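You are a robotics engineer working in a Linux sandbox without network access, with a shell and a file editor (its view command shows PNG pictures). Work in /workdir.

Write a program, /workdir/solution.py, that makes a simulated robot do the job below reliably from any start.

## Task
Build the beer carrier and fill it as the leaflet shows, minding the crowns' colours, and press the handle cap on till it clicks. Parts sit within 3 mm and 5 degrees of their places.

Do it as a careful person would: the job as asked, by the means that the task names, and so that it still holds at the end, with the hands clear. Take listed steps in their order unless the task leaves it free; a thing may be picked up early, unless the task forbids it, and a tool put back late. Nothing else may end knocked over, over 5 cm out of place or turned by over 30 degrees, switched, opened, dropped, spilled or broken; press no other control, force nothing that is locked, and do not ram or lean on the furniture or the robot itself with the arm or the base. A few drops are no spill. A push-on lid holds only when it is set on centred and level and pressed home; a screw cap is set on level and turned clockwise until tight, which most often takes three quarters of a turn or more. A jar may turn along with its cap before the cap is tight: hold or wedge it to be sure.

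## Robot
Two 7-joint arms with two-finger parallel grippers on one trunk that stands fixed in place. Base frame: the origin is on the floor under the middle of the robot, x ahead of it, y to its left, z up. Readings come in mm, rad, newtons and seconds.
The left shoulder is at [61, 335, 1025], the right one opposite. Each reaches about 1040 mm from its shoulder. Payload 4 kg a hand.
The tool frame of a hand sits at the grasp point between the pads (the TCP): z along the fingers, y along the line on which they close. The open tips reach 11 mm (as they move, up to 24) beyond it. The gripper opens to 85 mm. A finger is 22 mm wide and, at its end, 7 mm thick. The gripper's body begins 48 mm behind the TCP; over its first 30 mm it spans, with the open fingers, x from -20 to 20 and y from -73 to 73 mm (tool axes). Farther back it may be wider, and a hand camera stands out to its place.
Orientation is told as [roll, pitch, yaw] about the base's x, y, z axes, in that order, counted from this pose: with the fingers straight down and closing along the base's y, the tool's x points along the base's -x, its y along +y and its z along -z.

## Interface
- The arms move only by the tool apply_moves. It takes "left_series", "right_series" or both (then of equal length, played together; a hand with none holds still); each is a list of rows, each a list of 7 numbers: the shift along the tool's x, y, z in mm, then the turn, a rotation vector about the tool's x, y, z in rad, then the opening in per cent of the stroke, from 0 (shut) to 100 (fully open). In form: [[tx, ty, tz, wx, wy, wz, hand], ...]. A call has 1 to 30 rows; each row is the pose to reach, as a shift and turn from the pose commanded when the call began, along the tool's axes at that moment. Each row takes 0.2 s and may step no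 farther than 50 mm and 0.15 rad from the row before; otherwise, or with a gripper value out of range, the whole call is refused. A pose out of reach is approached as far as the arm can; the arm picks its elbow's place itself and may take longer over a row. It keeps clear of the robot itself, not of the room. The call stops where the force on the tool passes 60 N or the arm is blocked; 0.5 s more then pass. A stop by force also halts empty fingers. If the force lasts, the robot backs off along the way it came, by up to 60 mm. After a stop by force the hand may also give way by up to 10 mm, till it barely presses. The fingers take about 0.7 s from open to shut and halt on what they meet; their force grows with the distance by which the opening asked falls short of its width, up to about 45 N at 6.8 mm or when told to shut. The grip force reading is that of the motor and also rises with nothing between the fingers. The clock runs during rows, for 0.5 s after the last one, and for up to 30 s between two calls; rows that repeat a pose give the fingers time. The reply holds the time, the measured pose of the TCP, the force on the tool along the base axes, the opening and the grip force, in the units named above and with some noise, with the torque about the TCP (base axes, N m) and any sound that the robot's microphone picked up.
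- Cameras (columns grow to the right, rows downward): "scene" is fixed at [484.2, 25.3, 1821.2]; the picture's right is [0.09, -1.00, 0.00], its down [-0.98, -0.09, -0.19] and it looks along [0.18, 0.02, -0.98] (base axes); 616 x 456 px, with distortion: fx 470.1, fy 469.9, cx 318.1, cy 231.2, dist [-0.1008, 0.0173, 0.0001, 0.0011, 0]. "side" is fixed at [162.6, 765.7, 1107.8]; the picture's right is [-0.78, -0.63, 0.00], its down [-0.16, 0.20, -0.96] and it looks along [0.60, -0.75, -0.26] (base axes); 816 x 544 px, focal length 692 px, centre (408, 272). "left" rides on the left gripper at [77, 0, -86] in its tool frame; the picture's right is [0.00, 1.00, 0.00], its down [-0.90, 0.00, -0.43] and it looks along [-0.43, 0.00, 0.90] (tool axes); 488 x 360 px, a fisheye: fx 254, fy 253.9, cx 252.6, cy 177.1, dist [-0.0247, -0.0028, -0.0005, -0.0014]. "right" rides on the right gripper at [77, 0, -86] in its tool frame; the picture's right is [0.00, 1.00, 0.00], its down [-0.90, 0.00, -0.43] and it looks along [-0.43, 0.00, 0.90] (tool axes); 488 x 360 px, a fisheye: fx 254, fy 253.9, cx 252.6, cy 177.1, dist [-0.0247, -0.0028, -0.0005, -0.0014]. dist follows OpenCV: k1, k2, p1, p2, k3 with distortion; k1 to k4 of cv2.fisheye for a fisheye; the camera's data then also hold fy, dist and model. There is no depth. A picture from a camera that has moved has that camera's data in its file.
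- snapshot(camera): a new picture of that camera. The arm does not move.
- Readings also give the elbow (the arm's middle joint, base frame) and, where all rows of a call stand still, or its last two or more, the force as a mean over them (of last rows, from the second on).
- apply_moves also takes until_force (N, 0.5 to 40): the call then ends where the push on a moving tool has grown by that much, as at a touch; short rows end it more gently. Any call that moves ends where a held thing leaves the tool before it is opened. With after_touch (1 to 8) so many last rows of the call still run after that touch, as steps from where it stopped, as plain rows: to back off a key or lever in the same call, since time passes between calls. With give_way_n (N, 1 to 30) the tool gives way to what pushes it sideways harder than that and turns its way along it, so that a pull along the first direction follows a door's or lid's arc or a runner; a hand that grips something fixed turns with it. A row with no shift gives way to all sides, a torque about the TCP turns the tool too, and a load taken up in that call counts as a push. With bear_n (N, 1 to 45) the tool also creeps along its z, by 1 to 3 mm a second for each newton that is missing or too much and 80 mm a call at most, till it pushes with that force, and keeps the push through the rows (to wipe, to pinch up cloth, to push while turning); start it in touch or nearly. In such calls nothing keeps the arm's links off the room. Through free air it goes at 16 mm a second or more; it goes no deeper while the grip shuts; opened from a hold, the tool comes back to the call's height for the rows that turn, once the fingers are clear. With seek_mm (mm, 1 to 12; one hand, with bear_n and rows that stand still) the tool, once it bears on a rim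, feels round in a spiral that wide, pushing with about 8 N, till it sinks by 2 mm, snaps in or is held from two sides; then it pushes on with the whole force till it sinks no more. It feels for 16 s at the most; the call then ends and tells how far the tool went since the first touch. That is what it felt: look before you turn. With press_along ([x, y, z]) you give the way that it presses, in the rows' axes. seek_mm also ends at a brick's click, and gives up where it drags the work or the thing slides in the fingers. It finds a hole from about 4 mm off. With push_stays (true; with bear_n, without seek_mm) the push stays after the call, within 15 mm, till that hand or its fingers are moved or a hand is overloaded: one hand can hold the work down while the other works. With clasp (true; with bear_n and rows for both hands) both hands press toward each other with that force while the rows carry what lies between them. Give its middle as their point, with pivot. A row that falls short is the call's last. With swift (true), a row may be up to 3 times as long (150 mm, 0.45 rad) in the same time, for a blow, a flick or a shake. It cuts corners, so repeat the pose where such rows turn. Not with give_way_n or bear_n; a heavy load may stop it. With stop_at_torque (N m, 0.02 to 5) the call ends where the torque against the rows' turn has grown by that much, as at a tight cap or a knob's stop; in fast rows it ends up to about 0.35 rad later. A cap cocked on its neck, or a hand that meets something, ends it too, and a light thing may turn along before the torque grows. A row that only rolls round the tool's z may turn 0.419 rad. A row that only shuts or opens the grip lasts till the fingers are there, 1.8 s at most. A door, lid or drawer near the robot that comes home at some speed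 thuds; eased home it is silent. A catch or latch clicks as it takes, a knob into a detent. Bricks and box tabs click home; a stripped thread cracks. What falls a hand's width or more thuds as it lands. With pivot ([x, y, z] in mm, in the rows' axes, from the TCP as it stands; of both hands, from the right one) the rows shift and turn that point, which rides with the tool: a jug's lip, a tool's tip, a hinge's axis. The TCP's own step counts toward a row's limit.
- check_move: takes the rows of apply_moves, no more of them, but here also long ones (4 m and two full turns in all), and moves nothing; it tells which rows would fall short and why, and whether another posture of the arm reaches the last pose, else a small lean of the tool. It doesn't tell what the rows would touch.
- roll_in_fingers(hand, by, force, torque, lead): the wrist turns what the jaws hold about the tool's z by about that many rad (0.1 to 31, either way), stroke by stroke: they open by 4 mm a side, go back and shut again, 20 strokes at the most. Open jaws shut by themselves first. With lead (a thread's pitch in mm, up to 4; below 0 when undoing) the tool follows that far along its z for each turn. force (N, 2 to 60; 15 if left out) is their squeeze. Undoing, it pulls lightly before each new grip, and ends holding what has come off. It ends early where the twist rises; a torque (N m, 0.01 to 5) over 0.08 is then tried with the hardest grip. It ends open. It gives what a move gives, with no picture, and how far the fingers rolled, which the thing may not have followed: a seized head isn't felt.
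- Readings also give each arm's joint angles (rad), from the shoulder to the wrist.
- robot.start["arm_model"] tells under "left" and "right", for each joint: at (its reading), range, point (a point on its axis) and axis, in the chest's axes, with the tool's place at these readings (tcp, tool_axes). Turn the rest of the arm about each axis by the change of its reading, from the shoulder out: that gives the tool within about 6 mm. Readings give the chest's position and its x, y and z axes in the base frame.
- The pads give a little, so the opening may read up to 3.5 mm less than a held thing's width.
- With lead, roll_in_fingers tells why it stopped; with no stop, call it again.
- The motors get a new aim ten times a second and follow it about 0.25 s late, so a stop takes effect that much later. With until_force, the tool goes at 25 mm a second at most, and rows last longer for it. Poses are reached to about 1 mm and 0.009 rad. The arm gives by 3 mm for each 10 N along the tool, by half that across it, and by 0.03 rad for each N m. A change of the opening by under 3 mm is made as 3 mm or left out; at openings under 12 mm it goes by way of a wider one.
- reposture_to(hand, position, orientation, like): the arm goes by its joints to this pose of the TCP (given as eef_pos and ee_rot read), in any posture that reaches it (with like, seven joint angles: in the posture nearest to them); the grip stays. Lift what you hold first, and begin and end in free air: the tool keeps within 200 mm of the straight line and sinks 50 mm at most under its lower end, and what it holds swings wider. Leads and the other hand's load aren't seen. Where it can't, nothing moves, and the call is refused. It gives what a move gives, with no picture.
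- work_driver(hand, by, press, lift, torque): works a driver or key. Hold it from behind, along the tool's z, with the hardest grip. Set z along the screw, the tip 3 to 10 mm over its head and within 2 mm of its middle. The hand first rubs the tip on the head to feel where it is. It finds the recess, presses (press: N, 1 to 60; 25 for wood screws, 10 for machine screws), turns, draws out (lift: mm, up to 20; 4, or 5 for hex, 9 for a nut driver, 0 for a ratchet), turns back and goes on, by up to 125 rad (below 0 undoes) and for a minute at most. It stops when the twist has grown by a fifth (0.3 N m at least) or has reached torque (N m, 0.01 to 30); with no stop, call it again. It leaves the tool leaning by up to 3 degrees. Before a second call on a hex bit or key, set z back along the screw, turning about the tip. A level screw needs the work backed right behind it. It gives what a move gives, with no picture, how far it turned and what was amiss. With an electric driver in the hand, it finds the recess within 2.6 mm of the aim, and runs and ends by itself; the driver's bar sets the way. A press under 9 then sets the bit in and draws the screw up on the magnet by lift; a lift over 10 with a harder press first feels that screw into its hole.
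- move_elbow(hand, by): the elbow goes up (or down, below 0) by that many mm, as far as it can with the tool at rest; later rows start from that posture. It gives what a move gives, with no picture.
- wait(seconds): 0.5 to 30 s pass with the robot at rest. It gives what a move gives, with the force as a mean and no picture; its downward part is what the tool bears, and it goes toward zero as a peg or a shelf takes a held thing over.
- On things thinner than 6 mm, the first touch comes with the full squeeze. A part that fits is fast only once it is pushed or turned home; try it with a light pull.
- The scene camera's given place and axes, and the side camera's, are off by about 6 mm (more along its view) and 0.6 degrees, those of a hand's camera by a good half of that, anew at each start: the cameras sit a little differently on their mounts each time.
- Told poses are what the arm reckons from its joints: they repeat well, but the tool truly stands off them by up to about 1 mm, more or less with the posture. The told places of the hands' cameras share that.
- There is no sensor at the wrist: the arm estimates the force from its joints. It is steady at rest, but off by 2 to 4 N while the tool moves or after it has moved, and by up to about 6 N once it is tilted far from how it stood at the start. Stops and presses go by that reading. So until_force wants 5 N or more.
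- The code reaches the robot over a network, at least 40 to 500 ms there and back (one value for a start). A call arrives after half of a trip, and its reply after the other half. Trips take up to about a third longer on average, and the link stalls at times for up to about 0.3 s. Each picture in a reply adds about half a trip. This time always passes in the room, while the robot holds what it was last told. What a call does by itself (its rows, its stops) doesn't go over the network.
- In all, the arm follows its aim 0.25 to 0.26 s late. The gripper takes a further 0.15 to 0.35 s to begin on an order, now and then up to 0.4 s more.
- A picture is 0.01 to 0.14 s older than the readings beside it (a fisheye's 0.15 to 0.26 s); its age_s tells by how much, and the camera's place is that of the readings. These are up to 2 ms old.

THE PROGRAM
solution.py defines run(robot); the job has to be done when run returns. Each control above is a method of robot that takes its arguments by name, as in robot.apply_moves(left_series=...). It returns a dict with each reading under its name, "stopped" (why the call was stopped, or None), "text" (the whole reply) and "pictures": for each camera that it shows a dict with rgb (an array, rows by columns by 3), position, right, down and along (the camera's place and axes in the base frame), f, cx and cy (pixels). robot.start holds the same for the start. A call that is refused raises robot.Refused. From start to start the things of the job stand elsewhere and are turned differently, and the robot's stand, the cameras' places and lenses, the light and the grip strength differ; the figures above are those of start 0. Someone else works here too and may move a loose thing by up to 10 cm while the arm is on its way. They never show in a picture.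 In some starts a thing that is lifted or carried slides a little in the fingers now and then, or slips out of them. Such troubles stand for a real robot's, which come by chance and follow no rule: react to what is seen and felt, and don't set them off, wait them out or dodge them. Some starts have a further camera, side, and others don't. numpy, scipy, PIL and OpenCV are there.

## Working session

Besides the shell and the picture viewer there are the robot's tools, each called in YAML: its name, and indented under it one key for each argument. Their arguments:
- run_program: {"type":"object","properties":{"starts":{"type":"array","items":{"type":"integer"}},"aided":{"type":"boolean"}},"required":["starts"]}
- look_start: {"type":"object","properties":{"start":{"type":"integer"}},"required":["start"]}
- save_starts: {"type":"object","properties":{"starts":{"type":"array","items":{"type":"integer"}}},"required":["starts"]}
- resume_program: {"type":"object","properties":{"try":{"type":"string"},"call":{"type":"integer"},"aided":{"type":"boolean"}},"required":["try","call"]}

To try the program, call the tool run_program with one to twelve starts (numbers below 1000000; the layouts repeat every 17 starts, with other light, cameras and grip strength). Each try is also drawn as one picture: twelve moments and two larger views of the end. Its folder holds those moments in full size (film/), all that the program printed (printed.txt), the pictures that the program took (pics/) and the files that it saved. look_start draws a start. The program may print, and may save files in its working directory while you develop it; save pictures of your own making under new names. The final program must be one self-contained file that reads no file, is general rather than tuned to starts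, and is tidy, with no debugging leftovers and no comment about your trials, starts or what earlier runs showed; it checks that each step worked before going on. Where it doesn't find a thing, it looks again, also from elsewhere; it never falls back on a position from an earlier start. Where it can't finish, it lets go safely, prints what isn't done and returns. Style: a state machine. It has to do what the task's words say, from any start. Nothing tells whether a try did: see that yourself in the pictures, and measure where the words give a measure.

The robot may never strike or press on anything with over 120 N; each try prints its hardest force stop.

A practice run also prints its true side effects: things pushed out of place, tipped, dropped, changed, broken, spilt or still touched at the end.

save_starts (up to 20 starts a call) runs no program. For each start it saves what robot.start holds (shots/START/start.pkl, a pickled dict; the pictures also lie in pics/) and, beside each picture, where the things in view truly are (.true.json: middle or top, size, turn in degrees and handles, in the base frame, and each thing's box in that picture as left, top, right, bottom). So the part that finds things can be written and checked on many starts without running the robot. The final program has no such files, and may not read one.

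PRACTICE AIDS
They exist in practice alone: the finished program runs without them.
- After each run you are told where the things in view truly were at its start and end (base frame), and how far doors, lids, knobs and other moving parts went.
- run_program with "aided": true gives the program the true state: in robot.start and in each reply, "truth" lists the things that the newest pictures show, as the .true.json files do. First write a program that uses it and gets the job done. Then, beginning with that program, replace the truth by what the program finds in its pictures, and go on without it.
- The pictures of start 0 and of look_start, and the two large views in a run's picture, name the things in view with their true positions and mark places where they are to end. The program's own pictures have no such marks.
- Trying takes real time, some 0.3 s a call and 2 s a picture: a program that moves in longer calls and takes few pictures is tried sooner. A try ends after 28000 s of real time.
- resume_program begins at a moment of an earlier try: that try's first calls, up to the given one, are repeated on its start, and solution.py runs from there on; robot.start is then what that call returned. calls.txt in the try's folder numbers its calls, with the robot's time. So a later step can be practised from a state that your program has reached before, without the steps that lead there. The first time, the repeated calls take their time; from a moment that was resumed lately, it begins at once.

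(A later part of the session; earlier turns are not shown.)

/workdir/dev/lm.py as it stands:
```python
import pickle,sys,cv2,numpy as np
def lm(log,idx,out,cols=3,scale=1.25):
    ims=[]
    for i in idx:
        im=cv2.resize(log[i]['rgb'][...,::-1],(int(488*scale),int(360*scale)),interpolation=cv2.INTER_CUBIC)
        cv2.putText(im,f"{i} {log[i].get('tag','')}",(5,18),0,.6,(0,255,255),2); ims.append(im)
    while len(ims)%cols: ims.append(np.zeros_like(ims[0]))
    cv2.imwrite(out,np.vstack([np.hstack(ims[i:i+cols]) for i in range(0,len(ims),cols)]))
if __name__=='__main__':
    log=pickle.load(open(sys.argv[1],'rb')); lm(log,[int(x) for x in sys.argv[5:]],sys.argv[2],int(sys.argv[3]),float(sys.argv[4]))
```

```bash
cd /workdir; cat dev/ex2.py; cat runs/005_start0/printed.txt | head -150
```

```text
from lib import *
import time
CAM=pose([77,0,-86],Rotation.from_matrix(np.array([[0,1,0],[-.9023,0,-.431],[-.431,0,.9023]]).T).as_matrix())
def looking(target,dist,az,tilt,under=False):
    T=hand_pose((0,0,0),az,tilt)
    if under: T=T@turn('z',180)
    C=T@CAM
    return shift(*(np.array(target)-C[:3,2]*dist-C[:3,3]))@T
class Spy:
    def __init__(s,robot,quiet=False): s.r=robot; s.start=robot.start; s.Refused=robot.Refused; s.log=[]; s.last=robot.start; s.tag=''; s.quiet=quiet
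    def __getattr__(s,n):
        def f(**k):
            t=time.time(); r=getattr(s.r,n)(**k)
            if n=='snapshot':
                c=k['camera']; d=dict(r['pictures'][c]); d.update(cam=c,tag=s.tag,truth=r.get('truth'),state={a:b for a,b in s.last.items() if a not in('pictures','text','arm_model')}); s.log.append(d)
                print('  snap',len(s.log)-1,c,s.tag)
            else:
                s.last=r
                h=k.get('hand') or ('left' if 'left_series' in k else 'right')
                if n!='wait' and not s.quiet:
                    ex=f"dq {np.abs(np.array(r[h+'_joint angles'])-k['like']).max():.2f} e {np.array(r[h+'_eef_pos'])-k['position']}" if n=='reposture_to' else f"rows {len(k.get(h+'_series',[]))}"
                    print(n[:5],h,r['time_s'],np.array(r[h+'_eef_pos']),'F',r[h+'_wrist_force'],'gap',round(r[h+'_finger_gap'],1),ex,r['stopped'] or '',f'{time.time()-t:.1f}s')
                    for l in r['text'].split('\n'):
                        if not l.startswith(('left_','right_','time_s','chest')) and 'allow a turn' not in l: print('   |',l)
            return r
        return f
    def save(s): pickle.dump(s.log,open('log.pkl','wb'))
def world0(rig):
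    W={}
    def add(n,s,p,a): W[n]=Thing(n,s,upright(p,a)); rig.things.append(W[n])
    add('table',TABLE,(0,0,0),0); add('leaf',LEAFLET,(950,20,740),-2)
    add('floor',FLOOR,(673,41,740),-99); add('rack',RACK,(705,340,740),2.7); add('mat',MAT,(694,-276,740),-3.7)
    for n,s,p in(('p2',PANEL,(700,459)),('p1',PANEL,(702,417)),('r2',RAIL,(703,375)),('r1',RAIL,(705,336)),('long',LONG_DIVIDER,(707,297)),('c2',CROSS_DIVIDER,(709,258)),('c1',CROSS_DIVIDER,(710,219))): add(n,s,p+(749,),2.7)
    for i,p in enumerate(((633,-166),(630,-218),(627,-270),(623,-322))): add(f'peg{i}',PEG,p+(749,),-3.7)
    for i,p in enumerate(((720,-187),(714,-277),(708,-366),(808,-193),(802,-283),(796,-372))): add(f'b{i}',BOTTLE,p+(749,),0)
    add('cap',CAP,(620,-375,749),0); add('handle',HANDLE,(572,-168,771),-93.7)
    return W
def explore(robot):
    spy=Spy(robot); rig=Rig(spy); W=world0(rig); L,R=rig.left,rig.right
    def look(A,tag,*a,**k):
        spy.tag=tag
        try: A.travel([(abs(da)/10+abs(dt)/10,[looking(a[0],a[1],a[2]+da,a[3]+dt,*a[4:])]) for da in(0,-15,15,-30,30) for dt in (0,-10,10)],margin=8); rig.view(A.name)
        except Trouble as e: print('SKIP',tag,a,e); return
        for t in spy.log[-1]['truth']:
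            if t['name']=='carrier floor': W['floor'].pose=upright(t['centre'][:2]+[740],t['yaw'])
    def park(A): A.travel([(0,[hand_pose((450,330 if A is L else -330,1080),0,20)])])
    park(L);park(R)
    for A,s in((L,1),(R,-1)):
        for az,tilt,d,u in((0,25,260,0),(-50,45,230,0),(60,20,250,0),(0,10,230,1),(-70,10,230,1),(0,60,200,0)):
            look(A,'cal',W['floor'].pose[:3,3]+[0,0,20],d,s*az,tilt,u)
        park(A)
    def lift(A,th,grasp,gap,height):
        A.open_to(gap); A.travel([(0,[shift(z=height)@grasp,grasp])],spare=[th]); A.line(grasp); A.open_to(0); A.take_hold(th); A.line(shift(z=height)@grasp,15)
    def back(A,grasp,gap,height):
        A.travel([(0,[shift(z=height)@grasp])]); A.settle(shift(z=height)@grasp); A.line(grasp,8,until_force=8); A.open_to(gap); A.line(shift(z=height)@grasp)
    for n in('c1','long','r1'):
        th=W[n]; g=th.pose@hand_pose((0,0,56),0,15); lift(L,th,g,22,90)
        L.travel([(0,[hand_pose((560,120,1020),0,15)])])
        for dx in(-60,60): look(R,n,[560+dx,120,995],150,90,105)
        park(R); back(L,g,22,90)
    L.open_to(85); look(L,'ptop',[702,417,950],190,60,60); look(L,'ptop',[702,417,920],220,45,70); park(L)
    th=W['peg0']; g=th.pose@hand_pose((0,0,53),180,0); lift(R,th,g,30,70); spy.tag='own';rig.view('right')
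    R.travel([(0,[hand_pose((540,0,980),180,0)])]); look(L,'peg',[540,0,955],135,-90,112); look(L,'peg',[540,0,955],135,-50,112);park(L)
    R.travel([(0,[hand_pose((540,0,980),-90,0)])]); look(L,'peg',[540,0,955],135,-90,112); park(L)
    back(R,g,30,70)
    th=W['cap']; g=th.pose@hand_pose((0,0,30),180,0); lift(R,th,g,45,70); spy.tag='own';rig.view('right')
    R.travel([(0,[hand_pose((540,-30,980),90,90)])]); spy.tag='own';rig.view('right')
    L.open_to(85);look(L,'cap',[540,-10,980],170,-70,60); look(L,'cap',[540,-10,980],190,-90,90); look(L,'cap',[540,-10,980],170,0,30); park(L)
    back(R,g,45,70); R.open_to(85)
    for t in([570,-170,775],[555,-270,775],[570,-380,770]): look(R,'mat',t,170,0,30); look(R,'mat',t,170,0,70)
    look(R,'mat',[715,-230,850],240,0,100); look(R,'mat',[740,-270,850],300,0,45)
    spy.save()
if __name__=='__main__':
    from fake import Fake
    t=time.time(); explore(Fake(0)); print(time.time()-t)
repos left 8.0 [ 449.9  330.2 1079.9] F [0.5, -0.6, -1.0] gap 85.1 dq 0.07 e [-0.1  0.2 -0.1]  5.1s
repos right 16.1 [ 449.9 -330.  1079.8] F [-1.2, -0.2, 0.2] gap 85.1 dq 0.01 e [-0.1  0.  -0.2]  5.4s
repos left 19.3 [642.1  40.9 908.9] F [-0.5, -1.0, 0.2] gap 85.1 dq 0.03 e [ 0.12 -0.1  -0.6 ]  2.2s
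  snap 0 left cal
repos left 24.9 [627.4  95.  861.2] F [-1.0, -0.3, 1.2] gap 85.1 dq 0.02 e [-0.42  0.16 -0.39]  2.7s
  snap 1 left cal
repos left 31.2 [653.1  46.  919.5] F [0.5, -0.8, 0.2] gap 85.1 dq 0.02 e [ 0.22 -0.23 -0.14]  3.2s
repos left 33.8 [663.5  24.9 901.8] F [-0.2, -0.9, -1.7] gap 85.1 dq 0.04 e [-0.08  0.22  0.11]  2.0s
  snap 2 left cal
repos left 48.3 [630.4  41.3 876. ] F [-2.1, -0.2, -0.7] gap 85.1 dq 0.06 e [0.3  0.3  0.15]  8.5s
  snap 3 left cal
repos left 64.1 [658.5  81.4 876.6] F [-0.1, 0.1, -0.4] gap 85.1 dq 0.05 e [0.17 0.08 0.75]  10.4s
  snap 4 left cal
repos left 70.8 [614.2  52.7 863. ] F [-0.7, 0.1, -0.1] gap 85.1 dq 0.01 e [-0.3  -0.75 -0.43]  3.6s
repos left 73.9 [595.8  41.1 814.8] F [0.6, -1.4, 1.0] gap 85.1 dq 0.02 e [ 0.01  0.1  -0.41]  2.5s
  snap 5 left cal
repos left 81.6 [ 450.2  330.4 1080.1] F [-0.9, -1.1, -0.6] gap 85.1 dq 0.13 e [0.2 0.4 0.1]  4.4s
repos right 85.0 [642.   41.1 909.4] F [-0.9, -0.1, 2.3] gap 85.1 dq 0.03 e [ 0.02  0.1  -0.1 ]  2.7s
  snap 6 right cal
repos right 90.7 [628.2 -13.2 861.5] F [-1.4, 0.5, 2.6] gap 85.1 dq 0.02 e [ 0.38 -0.36 -0.09]  3.1s
  snap 7 right cal
repos right 96.8 [650.   34.2 919.4] F [1.5, 1.1, -0.5] gap 85.1 dq 0.01 e [-0.23  0.08 -0.2 ]  3.0s
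repos right 99.5 [659.9  54.2 902. ] F [1.7, -1.3, 1.2] gap 85.1 dq 0.02 e [ 0.22 -0.12  0.31]  2.0s
  snap 8 right cal
repos right 113.1 [630.2  41.3 875.7] F [-0.2, 0.4, 1.3] gap 85.1 dq 0.05 e [ 0.1   0.3  -0.15]  7.9s
  snap 9 right cal
repos right 129.1 [658.1   0.8 876.1] F [0.0, 0.4, -1.4] gap 85.1 dq 0.05 e [-0.23  0.12  0.25]  9.6s
  snap 10 right cal
repos right 134.6 [639.8  11.8 887.5] F [-1.0, 0.8, 2.4] gap 85.1 dq 0.00 e [-0.14 -0.44 -0.67]  2.7s
repos right 139.9 [596.1  40.7 814.7] F [0.0, 0.3, -0.6] gap 85.1 dq 0.02 e [ 0.31 -0.3  -0.51]  3.5s
  snap 11 right cal
repos right 146.1 [ 493.5 -219.  1030.8] F [2.3, 1.9, -0.6] gap 85.1 dq 0.08 e [-0.36 -0.39  0.05]  3.2s
repos right 148.6 [ 450.3 -330.2 1080. ] F [0.1, 2.0, -0.5] gap 85.1 dq 0.09 e [ 0.3 -0.2  0. ]  1.7s
apply left 150.5 [ 450.4  330.2 1080. ] F [0.4, 0.5, 0.6] gap 22.4 rows 2  1.5s
repos left 154.2 [710.4 219.3 896.1] F [-0.5, -0.3, -1.6] gap 22.4 dq 0.01 e [0.4 0.3 1.1]  2.5s
apply left 156.3 [710.5 218.5 804.8] F [-0.4, -0.1, -0.7] gap 22.4 rows 4  1.5s
apply left 158.0 [709.8 218.5 803.6] F [0.5, 0.0, 0.3] gap 6.1 rows 2  2.6s
apply left 160.0 [709.8 219.3 895.5] F [-0.3, -0.2, -1.5] gap 6.1 rows 7  3.4s
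repos left 162.0 [ 559.8  119.7 1019.9] F [-0.2, -0.6, -1.1] gap 6.1 dq 0.01 e [-0.2 -0.3 -0.1]  2.9s
repos right 167.5 [ 469.5 -123.7 1051.4] F [0.8, -1.6, 2.2] gap 85.1 dq 0.06 e [-0.39  0.39 -0.06]  7.4s
SKIP c1 ([500, 120, 995], 150, 90, 105) reposture_to was refused: it found no way there; nothing moved
SKIP c1 ([620, 120, 995], 150, 90, 105) the right arm finds no clear way
repos right 172.2 [ 450.1 -330.5 1080.1] F [0.6, -0.6, -0.4] gap 85.1 dq 0.14 e [ 0.1 -0.5  0.1]  5.6s
repos left 174.1 [710.5 219.5 894.7] F [-1.7, 0.2, -0.7] gap 6.1 dq 0.02 e [ 0.5  0.5 -0.3]  2.6s
apply left 176.1 [709.6 219.  894.2] F [-0.7, 0.8, -0.1] gap 6.1 rows 1  1.1s
apply left 178.1 [710.3 219.1 895.3] F [-0.2, -0.4, -0.7] gap 6.1 rows 1  1.3s
apply left 180.1 [710.4 219.1 894.9] F [-0.8, 0.1, -1.0] gap 6.1 rows 1  1.0s
apply left 184.3 [709.9 218.8 816.5] F [0.5, -0.4, -1.0] gap 6.1 rows 12 stopped in row 12 (left hand): the force on the tool changed by as much as was asked; the commanded pose now lies on the row's line, as far along as the tool got 5.9s
   | stopped in row 12 (left hand): the force on the tool changed by as much as was asked; the commanded pose now lies on the row's line, as far along as the tool got
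apply left 185.8 [709.9 218.5 817.3] F [1.3, 0.1, -0.3] gap 22.1 rows 2  2.1s
apply left 187.3 [709.2 218.2 895.1] F [-0.2, -0.1, -1.4] gap 22.1 rows 4  2.2s
apply left 188.3 [709.5 218.3 894.8] F [-0.2, -0.2, -1.0] gap 22.1 rows 2  1.2s
repos left 190.4 [707.4 296.4 894.5] F [-0.8, -0.8, -0.4] gap 22.1 dq 0.01 e [ 0.4 -0.6 -0.5]  1.2s
apply left 191.8 [706.7 296.8 806. ] F [0.4, -0.7, -0.2] gap 22.1 rows 4  1.2s
apply left 193.3 [706.7 297.2 805.9] F [0.1, -0.3, -0.6] gap 6.1 rows 2  1.8s
apply left 195.8 [707.  297.8 894.7] F [-0.8, 0.1, -2.2] gap 6.1 rows 6  3.2s
repos left 197.9 [ 559.7  119.8 1019.9] F [-0.2, 0.9, -1.7] gap 6.1 dq 0.01 e [-0.3 -0.2 -0.1]  2.3s
repos right 203.7 [ 469.5 -124.6 1051.7] F [-0.6, -0.7, 1.1] gap 85.1 dq 0.09 e [-0.23 -0.11  0.38]  5.7s
SKIP long ([500, 120, 995], 150, 90, 105) reposture_to was refused: it found no way there; nothing moved
SKIP long ([620, 120, 995], 150, 90, 105) the right arm finds no clear way
repos right 208.6 [ 450.2 -329.2 1080.2] F [0.5, 0.2, 0.6] gap 85.1 dq 0.18 e [0.2 0.8 0.2]  4.8s
repos left 210.7 [707.2 297.2 893.9] F [-0.5, 1.1, -0.1] gap 6.1 dq 0.01 e [ 0.2  0.2 -1.1]  2.6s
apply left 212.7 [707.3 297.3 895.3] F [-0.6, 0.9, -0.4] gap 6.1 rows 1  0.9s
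apply left 214.7 [706.9 296.3 894.7] F [0.3, 0.8, -0.4] gap 6.1 rows 1  0.9s
apply left 216.8 [706.7 297.6 895. ] F [-0.2, 0.0, -0.6] gap 6.1 rows 1  1.0s
apply left 221.2 [707.  296.5 805.8] F [-1.4, -0.1, 3.5] gap 6.1 rows 12  4.8s
apply left 222.6 [707.1 296.5 804.7] F [-0.1, 0.7, -0.3] gap 22.1 rows 2  2.3s
apply left 224.2 [706.6 297.6 895.5] F [1.2, -0.7, -0.9] gap 22.1 rows 4  1.6s
apply left 225.2 [706.9 297.5 895. ] F [1.3, -0.7, -0.7] gap 22.1 rows 2  0.6s
repos left 226.3 [705.3 335.9 895.4] F [0.1, -0.8, -1.2] gap 22.1 dq 0.01 e [ 0.3 -0.1  0.4]  0.7s
apply left 227.7 [705.4 335.8 804.9] F [-0.7, 0.1, -0.5] gap 22.1 rows 4  0.9s
apply left 229.4 [705.1 335.7 804.6] F [-0.9, -0.1, -0.1] gap 6.1 rows 2  1.9s
apply left 231.6 [704.6 336.2 895.5] F [-1.6, 0.3, -1.9] gap 6.1 rows 7  2.8s
repos left 233.8 [ 559.9  119.3 1020.4] F [1.3, 1.2, -0.8] gap 6.1 dq 0.02 e [-0.1 -0.7  0.4]  2.2s
repos right 240.6 [ 477.   -45.4 1033.2] F [-0.2, -1.1, 0.5] gap 85.1 dq 0.04 e [ 0.06 -0.32 -0.12]  6.6s
SKIP r1 ([500, 120, 995], 150, 90, 105) reposture_to was refused: it found no way there; nothing moved
SKIP r1 ([620, 120, 995], 150, 90, 105) the right arm finds no clear way
repos right 247.0 [ 450.  -330.4 1079.9] F [0.3, 1.1, -0.2] gap 85.1 dq 0.04 e [ 0.  -0.4 -0.1]  6.1s
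repos left 249.2 [705.4 336.4 894.6] F [0.1, 0.2, -0.8] gap 6.1 dq 0.01 e [ 0.4  0.4 -0.4]  2.7s
apply left 251.2 [705.1 335.6 894.8] F [0.3, 0.2, -0.8] gap 6.1 rows 1  0.8s
apply left 253.1 [705.3 336.  895.7] F [0.9, 0.5, -0.3] gap 6.1 rows 1  0.9s
apply left 255.1 [704.  335.9 894.3] F [0.0, 0.6, -0.5] gap 6.1 rows 1  0.9s
apply left 259.4 [705.1 335.7 805.3] F [-0.3, -0.6, 0.0] gap 6.1 rows 12  4.9s
apply left 260.8 [705.2 336.2 805.2] F [0.5, 0.2, -0.1] gap 22.1 rows 2  2.3s
apply left 262.2 [705.  335.5 895.3] F [0.1, -0.7, -0.1] gap 22.1 rows 4  1.3s
apply left 263.9 [705.1 335.7 895.3] F [0.1, -0.7, 0.0] gap 84.8 rows 2  1.0s
repos left 270.8 [ 635.7  303.  1032.1] F [0.0, 0.8, -1.0] gap 84.8 dq 0.00 e [-0.21  0.46  0.14]  4.2s
repos left 272.0 [666.2 355.5 997.2] F [-0.6, -1.0, 0.7] gap 84.8 dq 0.04 e [-0.02  0.46  0.24]  0.8s
  snap 12 left ptop
repos left 275.6 [631.2 346.1 974.7] F [0.6, -1.3, -0.1] gap 84.8 dq 0.01 e [-0.35 -0.45 -0.53]  1.4s
  snap 13 left ptop
repos left 285.3 [ 449.9  330.5 1080.1] F [0.2, 0.2, -0.5] gap 84.8 dq 0.05 e [-0.1  0.5  0.1]  5.0s
apply right 287.1 [ 450.  -330.3 1079.8] F [0.0, 1.0, 1.7] gap 30.4 rows 2  1.1s
repos right 295.5 [ 632.9 -166.3  871.7] F [-0.4, 1.1, 3.0] gap 30.4 dq 0.02 e [-0.1 -0.3 -0.3]  5.1s
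apply right 296.9 [ 633.1 -165.5  801.8] F [-1.8, -0.1, 2.0] gap 30.4 rows 3  1.2s
apply right 298.5 [ 632.7 -165.8  802.7] F [-0.3, 0.7, 0.4] gap 12.2 rows 2  1.5s
apply right 300.1 [ 632.9 -165.7  871.3] F [0.1, 1.5, 0.2] gap 12.2 rows 5  2.1s
  snap 14 right own
repos right 303.8 [539.7   0.1 980.7] F [1.0, 0.4, 0.9] gap 12.2 dq 0.01 e [-0.3  0.1  0.7]  2.5s
repos left 310.2 [ 507.6  120.3 1004.2] F [0.3, -0.5, 0.8] gap 84.8 dq 0.02 e [ 0.44  0.11 -0.3 ]  6.3s
SKIP peg ([540, 0, 955], 135, -90, 112) reposture_to was refused: it found no way there; nothing moved
repos left 312.7 [ 452.6   90.9 1100.9] F [-0.4, -1.2, -0.4] gap 84.8 dq 0.06 e [0.11 0.2  0.61]  2.3s
SKIP peg ([540, 0, 955], 135, -50, 112) reposture_to was refused: it found no way there; nothing moved
repos left 316.3 [ 451.9  162.9 1125.1] F [1.0, -0.5, 1.5] gap 84.8 dq 0.02 e [0.28 0.2  0.55]  3.3s
repos left 320.5 [ 450.6  330.  1080.6] F [1.2, 1.8, 0.3] gap 84.8 dq 0.05 e [0.6 0.  0.6]  4.3s
repos right 334.9 [539.8   0.5 979.9] F [-1.4, 0.6, 2.7] gap 12.2 dq 0.05 e [-0.2  0.5 -0.1]  13.7s
repos left 337.3 [ 474.6  236.  1062.5] F [-0.8, -0.1, 0.2] gap 84.8 dq 0.00 e [ 0.57 -0.72  0.25]  2.3s
repos left 342.3 [505.9 111.6 998.4] F [0.2, -0.5, -0.4] gap 84.8 dq 0.01 e [0.   0.05 0.25]  4.7s
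SKIP peg ([540, 0, 955], 135, -90, 112) reposture_to was refused: it found no way there; nothing moved
repos left 348.1 [ 418.6  220.5 1159.4] F [1.1, 1.1, 0.0] gap 84.8 dq 0.01 e [ 0.54 -0.18  0.11]  5.4s
repos left 349.9 [ 450.3  330.4 1080. ] F [0.9, -0.6, 1.0] gap 84.8 dq 0.08 e [0.3 0.4 0. ]  1.7s
repos right 364.5 [ 632.9 -165.5  872.3] F [-1.0, 1.3, 1.9] gap 12.2 dq 0.03 e [-0.1  0.5  0.3]  13.9s
apply right 366.5 [ 632.6 -166.4  871.4] F [0.1, 1.9, 2.1] gap 12.2 rows 1  0.8s
apply right 368.5 [ 633.9 -166.5  872.8] F [-0.2, 1.7, 0.3] gap 12.2 rows 1  0.8s
apply right 370.6 [ 632.8 -166.   871.8] F [1.2, 0.8, 3.1] gap 12.2 rows 1  0.8s
apply right 374.0 [ 632.9 -166.1  803.8] F [-1.6, 0.6, 6.5] gap 12.2 rows 9  3.5s
apply right 375.9 [ 632.9 -166.1  803.8] F [-0.3, 0.8, 2.3] gap 29.4 rows 2  1.8s
apply right 377.1 [ 632.3 -166.9  870.4] F [1.4, 0.6, 1.3] gap 29.4 rows 3  0.7s
apply right 378.5 [ 632.7 -166.6  870.4] F [0.7, 0.9, 1.2] gap 44.8 rows 2  0.8s
repos right 380.7 [ 619.6 -375.   848.9] F [1.2, 2.1, 2.9] gap 44.8 dq 0.01 e [-0.4  0.  -0.1]  1.3s
apply right 381.9 [ 620.8 -374.7  779.5] F [-2.8, 1.1, 1.3] gap 44.8 rows 3  0.7s
apply right 383.8 [ 620.4 -374.9  779.5] F [-2.8, 1.1, 1.5] gap 30.1 rows 2  1.7s
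apply right 385.4 [ 620.3 -375.1  849.4] F [-1.4, 0.5, -0.2] gap 30.1 rows 5  2.1s
  snap 15 right own
repos right 392.0 [ 563.6 -133.5  970.7] F [-2.4, -0.2, -0.7] gap 30.1 dq 0.05 e [-0.39  0.08  0.05]  6.0s
solution.py:3: UserWarning: Gimbal lock detected. Setting third angle to zero since it is not possible to uniquely determine all angles.
  def run(robot): explore(robot)
repos right 394.7 [539.8 -30.5 980.1] F [-3.8, -1.8, 0.7] gap 30.1 dq 0.03 e [-0.2 -0.5  0.1]  3.1s
  snap 16 right own
apply left 397.1 [ 450.1  330.1 1080.2] F [1.0, 0.4, 1.4] gap 84.8 rows 2  1.1s
repos left 400.9 [ 470.6  244.6 1089.4] F [0.9, 1.9, 1.3] gap 84.8 dq 0.06 e [-0.14 -0.32  0.05]  3.9s
repos left 406.5 [ 519.6   46.4 1010.5] F [0.0, -0.6, 1.2] gap 84.8 dq 0.03 e [ 0.2  -0.2   0.03]  6.0s
  snap 17 left cap
/workdir/dev/ex2.py:68: UserWarning: Gimbal lock detected. Setting third angle to zero since it is not possible to uniquely determine all angles.
  L.open_to(85);look(L,'cap',[540,-10,980],170,-70,60); look(L,'cap',[540,-10,980],190,-90,90); look(L,'cap',[540,-10,980],170,0,30); park(L)
repos left 410.8 [540.1  75.9 985.2] F [-0.8, -2.0, -0.5] gap 84.8 dq 0.03 e [0.1  0.45 0.31]  3.1s
  snap 18 left cap
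repos left 415.7 [ 472.    50.6 1122.5] F [1.6, 0.1, 1.1] gap 84.8 dq 0.02 e [-0.06  0.42  0.52]  4.0s
repos left 420.8 [ 461.4   15.6 1145.5] F [1.0, -0.4, 0.7] gap 84.8 dq 0.06 e [-0.02 -0.19  0.62]  5.4s
repos left 423.3 [ 514.2   -9.9 1042.4] F [0.2, 0.1, -0.7] gap 84.8 dq 0.02 e [0.75 0.1  0.34]  2.9s
  snap 19 left cap
repos left 428.0 [ 449.7  329.9 1080.4] F [1.9, -2.1, 0.8] gap 84.8 dq 0.14 e [-0.3 -0.1  0.4]  4.8s
repos right 432.8 [ 414.  -134.1 1141. ] F [-1.4, 0.2, 0.1] gap 30.1 dq 0.01 e [ 0.01 -0.18  0.31]  7.3s
repos right 441.0 [ 520.  -202.9 1034.5] F [-0.7, 1.5, 2.1] gap 30.1 dq 0.01 e [ 0.   -0.1   0.01]  10.1s
repos right 446.9 [ 619.4 -375.3  848.9] F [-1.4, 3.4, 1.8] gap 30.1 dq 0.00 e [-0.6 -0.3 -0.1]  7.6s
apply right 449.0 [ 620.7 -375.   849.1] F [-1.3, 2.5, 2.2] gap 30.1 rows 1  1.0s
apply right 451.0 [ 619.4 -374.8  849.2] F [-1.9, 0.1, 0.9] gap 30.1 rows 1  0.9s
apply right 453.0 [ 620.6 -375.1  849. ] F [-0.6, 1.0, 0.5] gap 30.1 rows 1  1.2s
apply right 456.4 [ 619.9 -374.5  779.4] F [-2.2, 0.6, 6.1] gap 30.1 rows 9  4.9s
apply right 457.9 [ 619.7 -374.5  778.3] F [-1.1, 1.0, 3.8] gap 44.8 rows 2  1.7s
```

```bash
cd /workdir; python3 dev/lm.py runs/005_start0/log.pkl v/a.png 3 1.3 12 13 14 15 16 17 18 19 20; python3 dev/lm.py runs/005_start0/log.pkl v/b.png 3 1.3 21 22 23 24 25 26; tail -50 runs/005_start0/printed.txt; ls runs/005_start0 runs/005_start0/film; cat shots/0/pics/000_scene.true.json | head -60
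```

```text
repos right 394.7 [539.8 -30.5 980.1] F [-3.8, -1.8, 0.7] gap 30.1 dq 0.03 e [-0.2 -0.5  0.1]  3.1s
  snap 16 right own
apply left 397.1 [ 450.1  330.1 1080.2] F [1.0, 0.4, 1.4] gap 84.8 rows 2  1.1s
repos left 400.9 [ 470.6  244.6 1089.4] F [0.9, 1.9, 1.3] gap 84.8 dq 0.06 e [-0.14 -0.32  0.05]  3.9s
repos left 406.5 [ 519.6   46.4 1010.5] F [0.0, -0.6, 1.2] gap 84.8 dq 0.03 e [ 0.2  -0.2   0.03]  6.0s
  snap 17 left cap
/workdir/dev/ex2.py:68: UserWarning: Gimbal lock detected. Setting third angle to zero since it is not possible to uniquely determine all angles.
  L.open_to(85);look(L,'cap',[540,-10,980],170,-70,60); look(L,'cap',[540,-10,980],190,-90,90); look(L,'cap',[540,-10,980],170,0,30); park(L)
repos left 410.8 [540.1  75.9 985.2] F [-0.8, -2.0, -0.5] gap 84.8 dq 0.03 e [0.1  0.45 0.31]  3.1s
  snap 18 left cap
repos left 415.7 [ 472.    50.6 1122.5] F [1.6, 0.1, 1.1] gap 84.8 dq 0.02 e [-0.06  0.42  0.52]  4.0s
repos left 420.8 [ 461.4   15.6 1145.5] F [1.0, -0.4, 0.7] gap 84.8 dq 0.06 e [-0.02 -0.19  0.62]  5.4s
repos left 423.3 [ 514.2   -9.9 1042.4] F [0.2, 0.1, -0.7] gap 84.8 dq 0.02 e [0.75 0.1  0.34]  2.9s
  snap 19 left cap
repos left 428.0 [ 449.7  329.9 1080.4] F [1.9, -2.1, 0.8] gap 84.8 dq 0.14 e [-0.3 -0.1  0.4]  4.8s
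repos right 432.8 [ 414.  -134.1 1141. ] F [-1.4, 0.2, 0.1] gap 30.1 dq 0.01 e [ 0.01 -0.18  0.31]  7.3s
repos right 441.0 [ 520.  -202.9 1034.5] F [-0.7, 1.5, 2.1] gap 30.1 dq 0.01 e [ 0.   -0.1   0.01]  10.1s
repos right 446.9 [ 619.4 -375.3  848.9] F [-1.4, 3.4, 1.8] gap 30.1 dq 0.00 e [-0.6 -0.3 -0.1]  7.6s
apply right 449.0 [ 620.7 -375.   849.1] F [-1.3, 2.5, 2.2] gap 30.1 rows 1  1.0s
apply right 451.0 [ 619.4 -374.8  849.2] F [-1.9, 0.1, 0.9] gap 30.1 rows 1  0.9s
apply right 453.0 [ 620.6 -375.1  849. ] F [-0.6, 1.0, 0.5] gap 30.1 rows 1  1.2s
apply right 456.4 [ 619.9 -374.5  779.4] F [-2.2, 0.6, 6.1] gap 30.1 rows 9  4.9s
apply right 457.9 [ 619.7 -374.5  778.3] F [-1.1, 1.0, 3.8] gap 44.8 rows 2  1.7s
apply right 459.2 [ 620.3 -375.   849.7] F [-1.8, 0.8, 0.6] gap 44.8 rows 3  1.0s
apply right 460.9 [ 620.3 -375.1  849.6] F [-1.8, 0.8, 0.6] gap 84.8 rows 2  1.1s
repos right 468.2 [ 533.2 -169.9  831.3] F [0.1, 0.6, 3.2] gap 84.8 dq 0.02 e [ 0.13  0.1  -0.21]  4.9s
  snap 20 right mat
repos right 471.6 [ 533.4 -170.1  881.2] F [1.2, 1.4, 1.1] gap 84.8 dq 0.02 e [ 0.56  0.01 -0.15]  1.3s
repos right 476.2 [ 515.3 -158.   835.3] F [-2.5, 1.7, 2.2] gap 84.8 dq 0.01 e [ 0.13  0.33 -0.29]  2.8s
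repos right 480.7 [ 507.6 -153.   904.8] F [1.6, 0.8, 0.5] gap 84.8 dq 0.02 e [0.01 0.28 0.25]  3.3s
repos right 482.4 [ 507.8 -153.1  794.7] F [0.7, 1.2, 1.2] gap 84.8 dq 0.03 e [0.21 0.18 0.15]  1.2s
  snap 21 right mat
repos right 486.8 [ 510.6 -187.6  836.2] F [-0.9, 0.9, 2.6] gap 84.8 dq 0.01 e [0.   0.16 0.32]  2.3s
repos right 490.2 [ 517.6 -270.1  831.6] F [0.8, 2.4, 1.8] gap 84.8 dq 0.01 e [-0.47 -0.1   0.09]  2.4s
  snap 22 right mat
repos right 494.5 [ 504.6 -247.5  835.6] F [-0.4, 0.4, 0.9] gap 84.8 dq 0.04 e [-0.06 -0.11 -0.12]  2.5s
repos right 497.4 [ 498.9 -237.8  794.4] F [1.5, -2.0, 1.6] gap 84.8 dq 0.02 e [-0.15 -0.1  -0.15]  2.2s
  snap 23 right mat
repos right 500.1 [ 499.1 -238.7  845. ] F [0.9, 0.5, -0.6] gap 84.8 dq 0.02 e [ 0.13 -0.14  0.34]  1.0s
repos right 507.1 [ 522.9 -337.9  846.7] F [0.2, 0.8, 2.0] gap 84.8 dq 0.07 e [ 0.06 -0.33 -0.25]  4.3s
repos right 509.1 [ 533.3 -380.3  827.1] F [-0.2, 1.6, 1.9] gap 84.8 dq 0.08 e [ 0.23 -0.3   0.59]  1.5s
  snap 24 right mat
repos right 519.8 [ 523.4 -363.7  837.9] F [-0.5, 2.0, 2.1] gap 84.8 dq 0.00 e [ 0.04  0.25 -0.21]  7.0s
repos right 524.3 [ 513.7 -347.5  789.4] F [1.8, -0.9, 2.0] gap 84.8 dq 0.03 e [-0.35  0.2  -0.15]  3.2s
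  snap 25 right mat
repos right 527.2 [ 547.6 -288.5  851.6] F [-0.1, -0.6, 0.0] gap 84.8 dq 0.01 e [-0.12  0.34 -0.05]  1.0s
SKIP mat ([715, -230, 850], 240, 0, 100) reposture_to was refused: it found no way there; nothing moved
repos right 530.2 [ 577.  -283.3  931.9] F [2.1, -0.2, 0.3] gap 84.8 dq 0.01 e [ 0.05 -0.58  0.48]  1.9s
repos right 540.4 [ 646.3 -269.5 1017.2] F [-0.8, 0.6, 1.2] gap 84.8 dq 0.05 e [-0.08  0.5  -0.39]  6.5s
  snap 26 right mat
runs/005_start0:
calls.txt
film
film.png
log.pkl
pics
printed.txt
solution.py

runs/005_start0/film:
00_0s.png
01_25s.png
02_71s.png
03_97s.png
04_140s.png
05_177s.png
06_209s.png
07_261s.png
08_313s.png
09_384s.png
10_476s.png
11_542s.png
{"time_s": 0.0, "things": [{"name": "carrier floor", "centre": [673.0, 41.0, 752.0], "size": [264.0, 126.0, 24.0], "yaw": -99.0, "tilt": 0, "foot_top_z": [740.0, 764.0], "box": [256, 202, 378, 275]}, {"name": "end panel", "centre": [700.0, 459.0, 872.0], "size": [170.0, 9.0, 247.0], "yaw": 3.0, "tilt": 0, "foot_top_z": [749.0, 996.0], "box": [94, 162, 148, 245]}, {"name": "end panel", "centre": [702.0, 417.0, 872.0], "size": [170.0, 9.0, 247.0], "yaw": 3.0, "tilt": 0, "foot_top_z": [749.0, 996.0], "box": [116, 163, 167, 246]}, {"name": "side rail", "centre": [703.0, 375.0, 779.0], "size": [244.0, 6.0, 60.0], "yaw": 3.0, "tilt": 0, "foot_top_z": [749.0, 809.0], "box": [163, 154, 185, 263]}, {"name": "side rail", "centre": [705.0, 336.0, 779.0], "size": [244.0, 6.0, 60.0], "yaw": 3.0, "tilt": 0, "foot_top_z": [749.0, 809.0], "box": [181, 155, 201, 264]}, {"name": "long divider", "centre": [707.0, 297.0, 779.0], "size": [191.0, 6.0, 60.0], "yaw": 3.0, "tilt": 0, "foot_top_z": [749.0, 809.0], "box": [199, 167, 216, 253]}, {"name": "cross divider", "centre": [709.0, 258.0, 779.0], "size":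 [164.0, 6.0, 60.0], "yaw": 3.0, "tilt": 0, "foot_top_z": [749.0, 809.0], "box": [217, 173, 232, 249]}, {"name": "cross divider", "centre": [710.0, 219.0, 779.0], "size": [164.0, 6.0, 60.0], "yaw": 3.0, "tilt": 0, "foot_top_z": [749.0, 809.0], "box": [235, 174, 248, 250]}, {"name": "locking peg", "centre": [633.0, -166.0, 772.0], "size": [12.0, 22.0, 47.0], "yaw": -94.0, "tilt": 0, "foot_top_z": [749.0, 796.0], "box": [403, 256, 412, 268]}, {"name": "locking peg", "centre": [630.0, -218.0, 772.0], "size": [12.0, 22.0, 47.0], "yaw": -94.0, "tilt": 0, "foot_top_z": [749.0, 796.0], "box": [426, 261, 435, 272]}, {"name": "locking peg", "centre": [627.0, -270.0, 772.0], "size": [12.0, 22.0, 47.0], "yaw": -94.0, "tilt": 0, "foot_top_z": [749.0, 796.0], "box": [448, 264, 459, 276]}, {"name": "locking peg", "centre": [623.0, -322.0, 772.0], "size": [12.0, 22.0, 47.0], "yaw": -94.0, "tilt": 0, "foot_top_z": [749.0, 796.0], "box": [471, 267, 481, 279]}, {"name": "stout beer bottle", "centre": [720.0, -187.0, 834.0], "size": [55.0, 55.0, 170.0], "yaw": -144.0, "tilt": 0, "foot_top_z": [749.0, 919.0], "box": [405, 204, 440, 239]}, {"name": "pale beer bottle", "centre": [714.0, -277.0, 834.0], "size": [55.0, 55.0, 170.0], "yaw": -119.0, "tilt": 0, "foot_top_z": [749.0, 919.0], "box": [443, 213, 485, 245]}, {"name": "amber beer bottle", "centre": [708.0, -366.0, 834.0], "size": [55.0, 55.0, 170.0], "yaw": -94.0, "tilt": 0, "foot_top_z": [749.0, 919.0], "box": [480, 220, 528, 252]}, {"name": "pale beer bottle", "centre": [808.0, -193.0, 834.0], "size": [55.0, 55.0, 170.0], "yaw": -69.0, "tilt": 0, "foot_top_z": [749.0, 919.0], "box": [410, 163, 445, 204]}]}
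```

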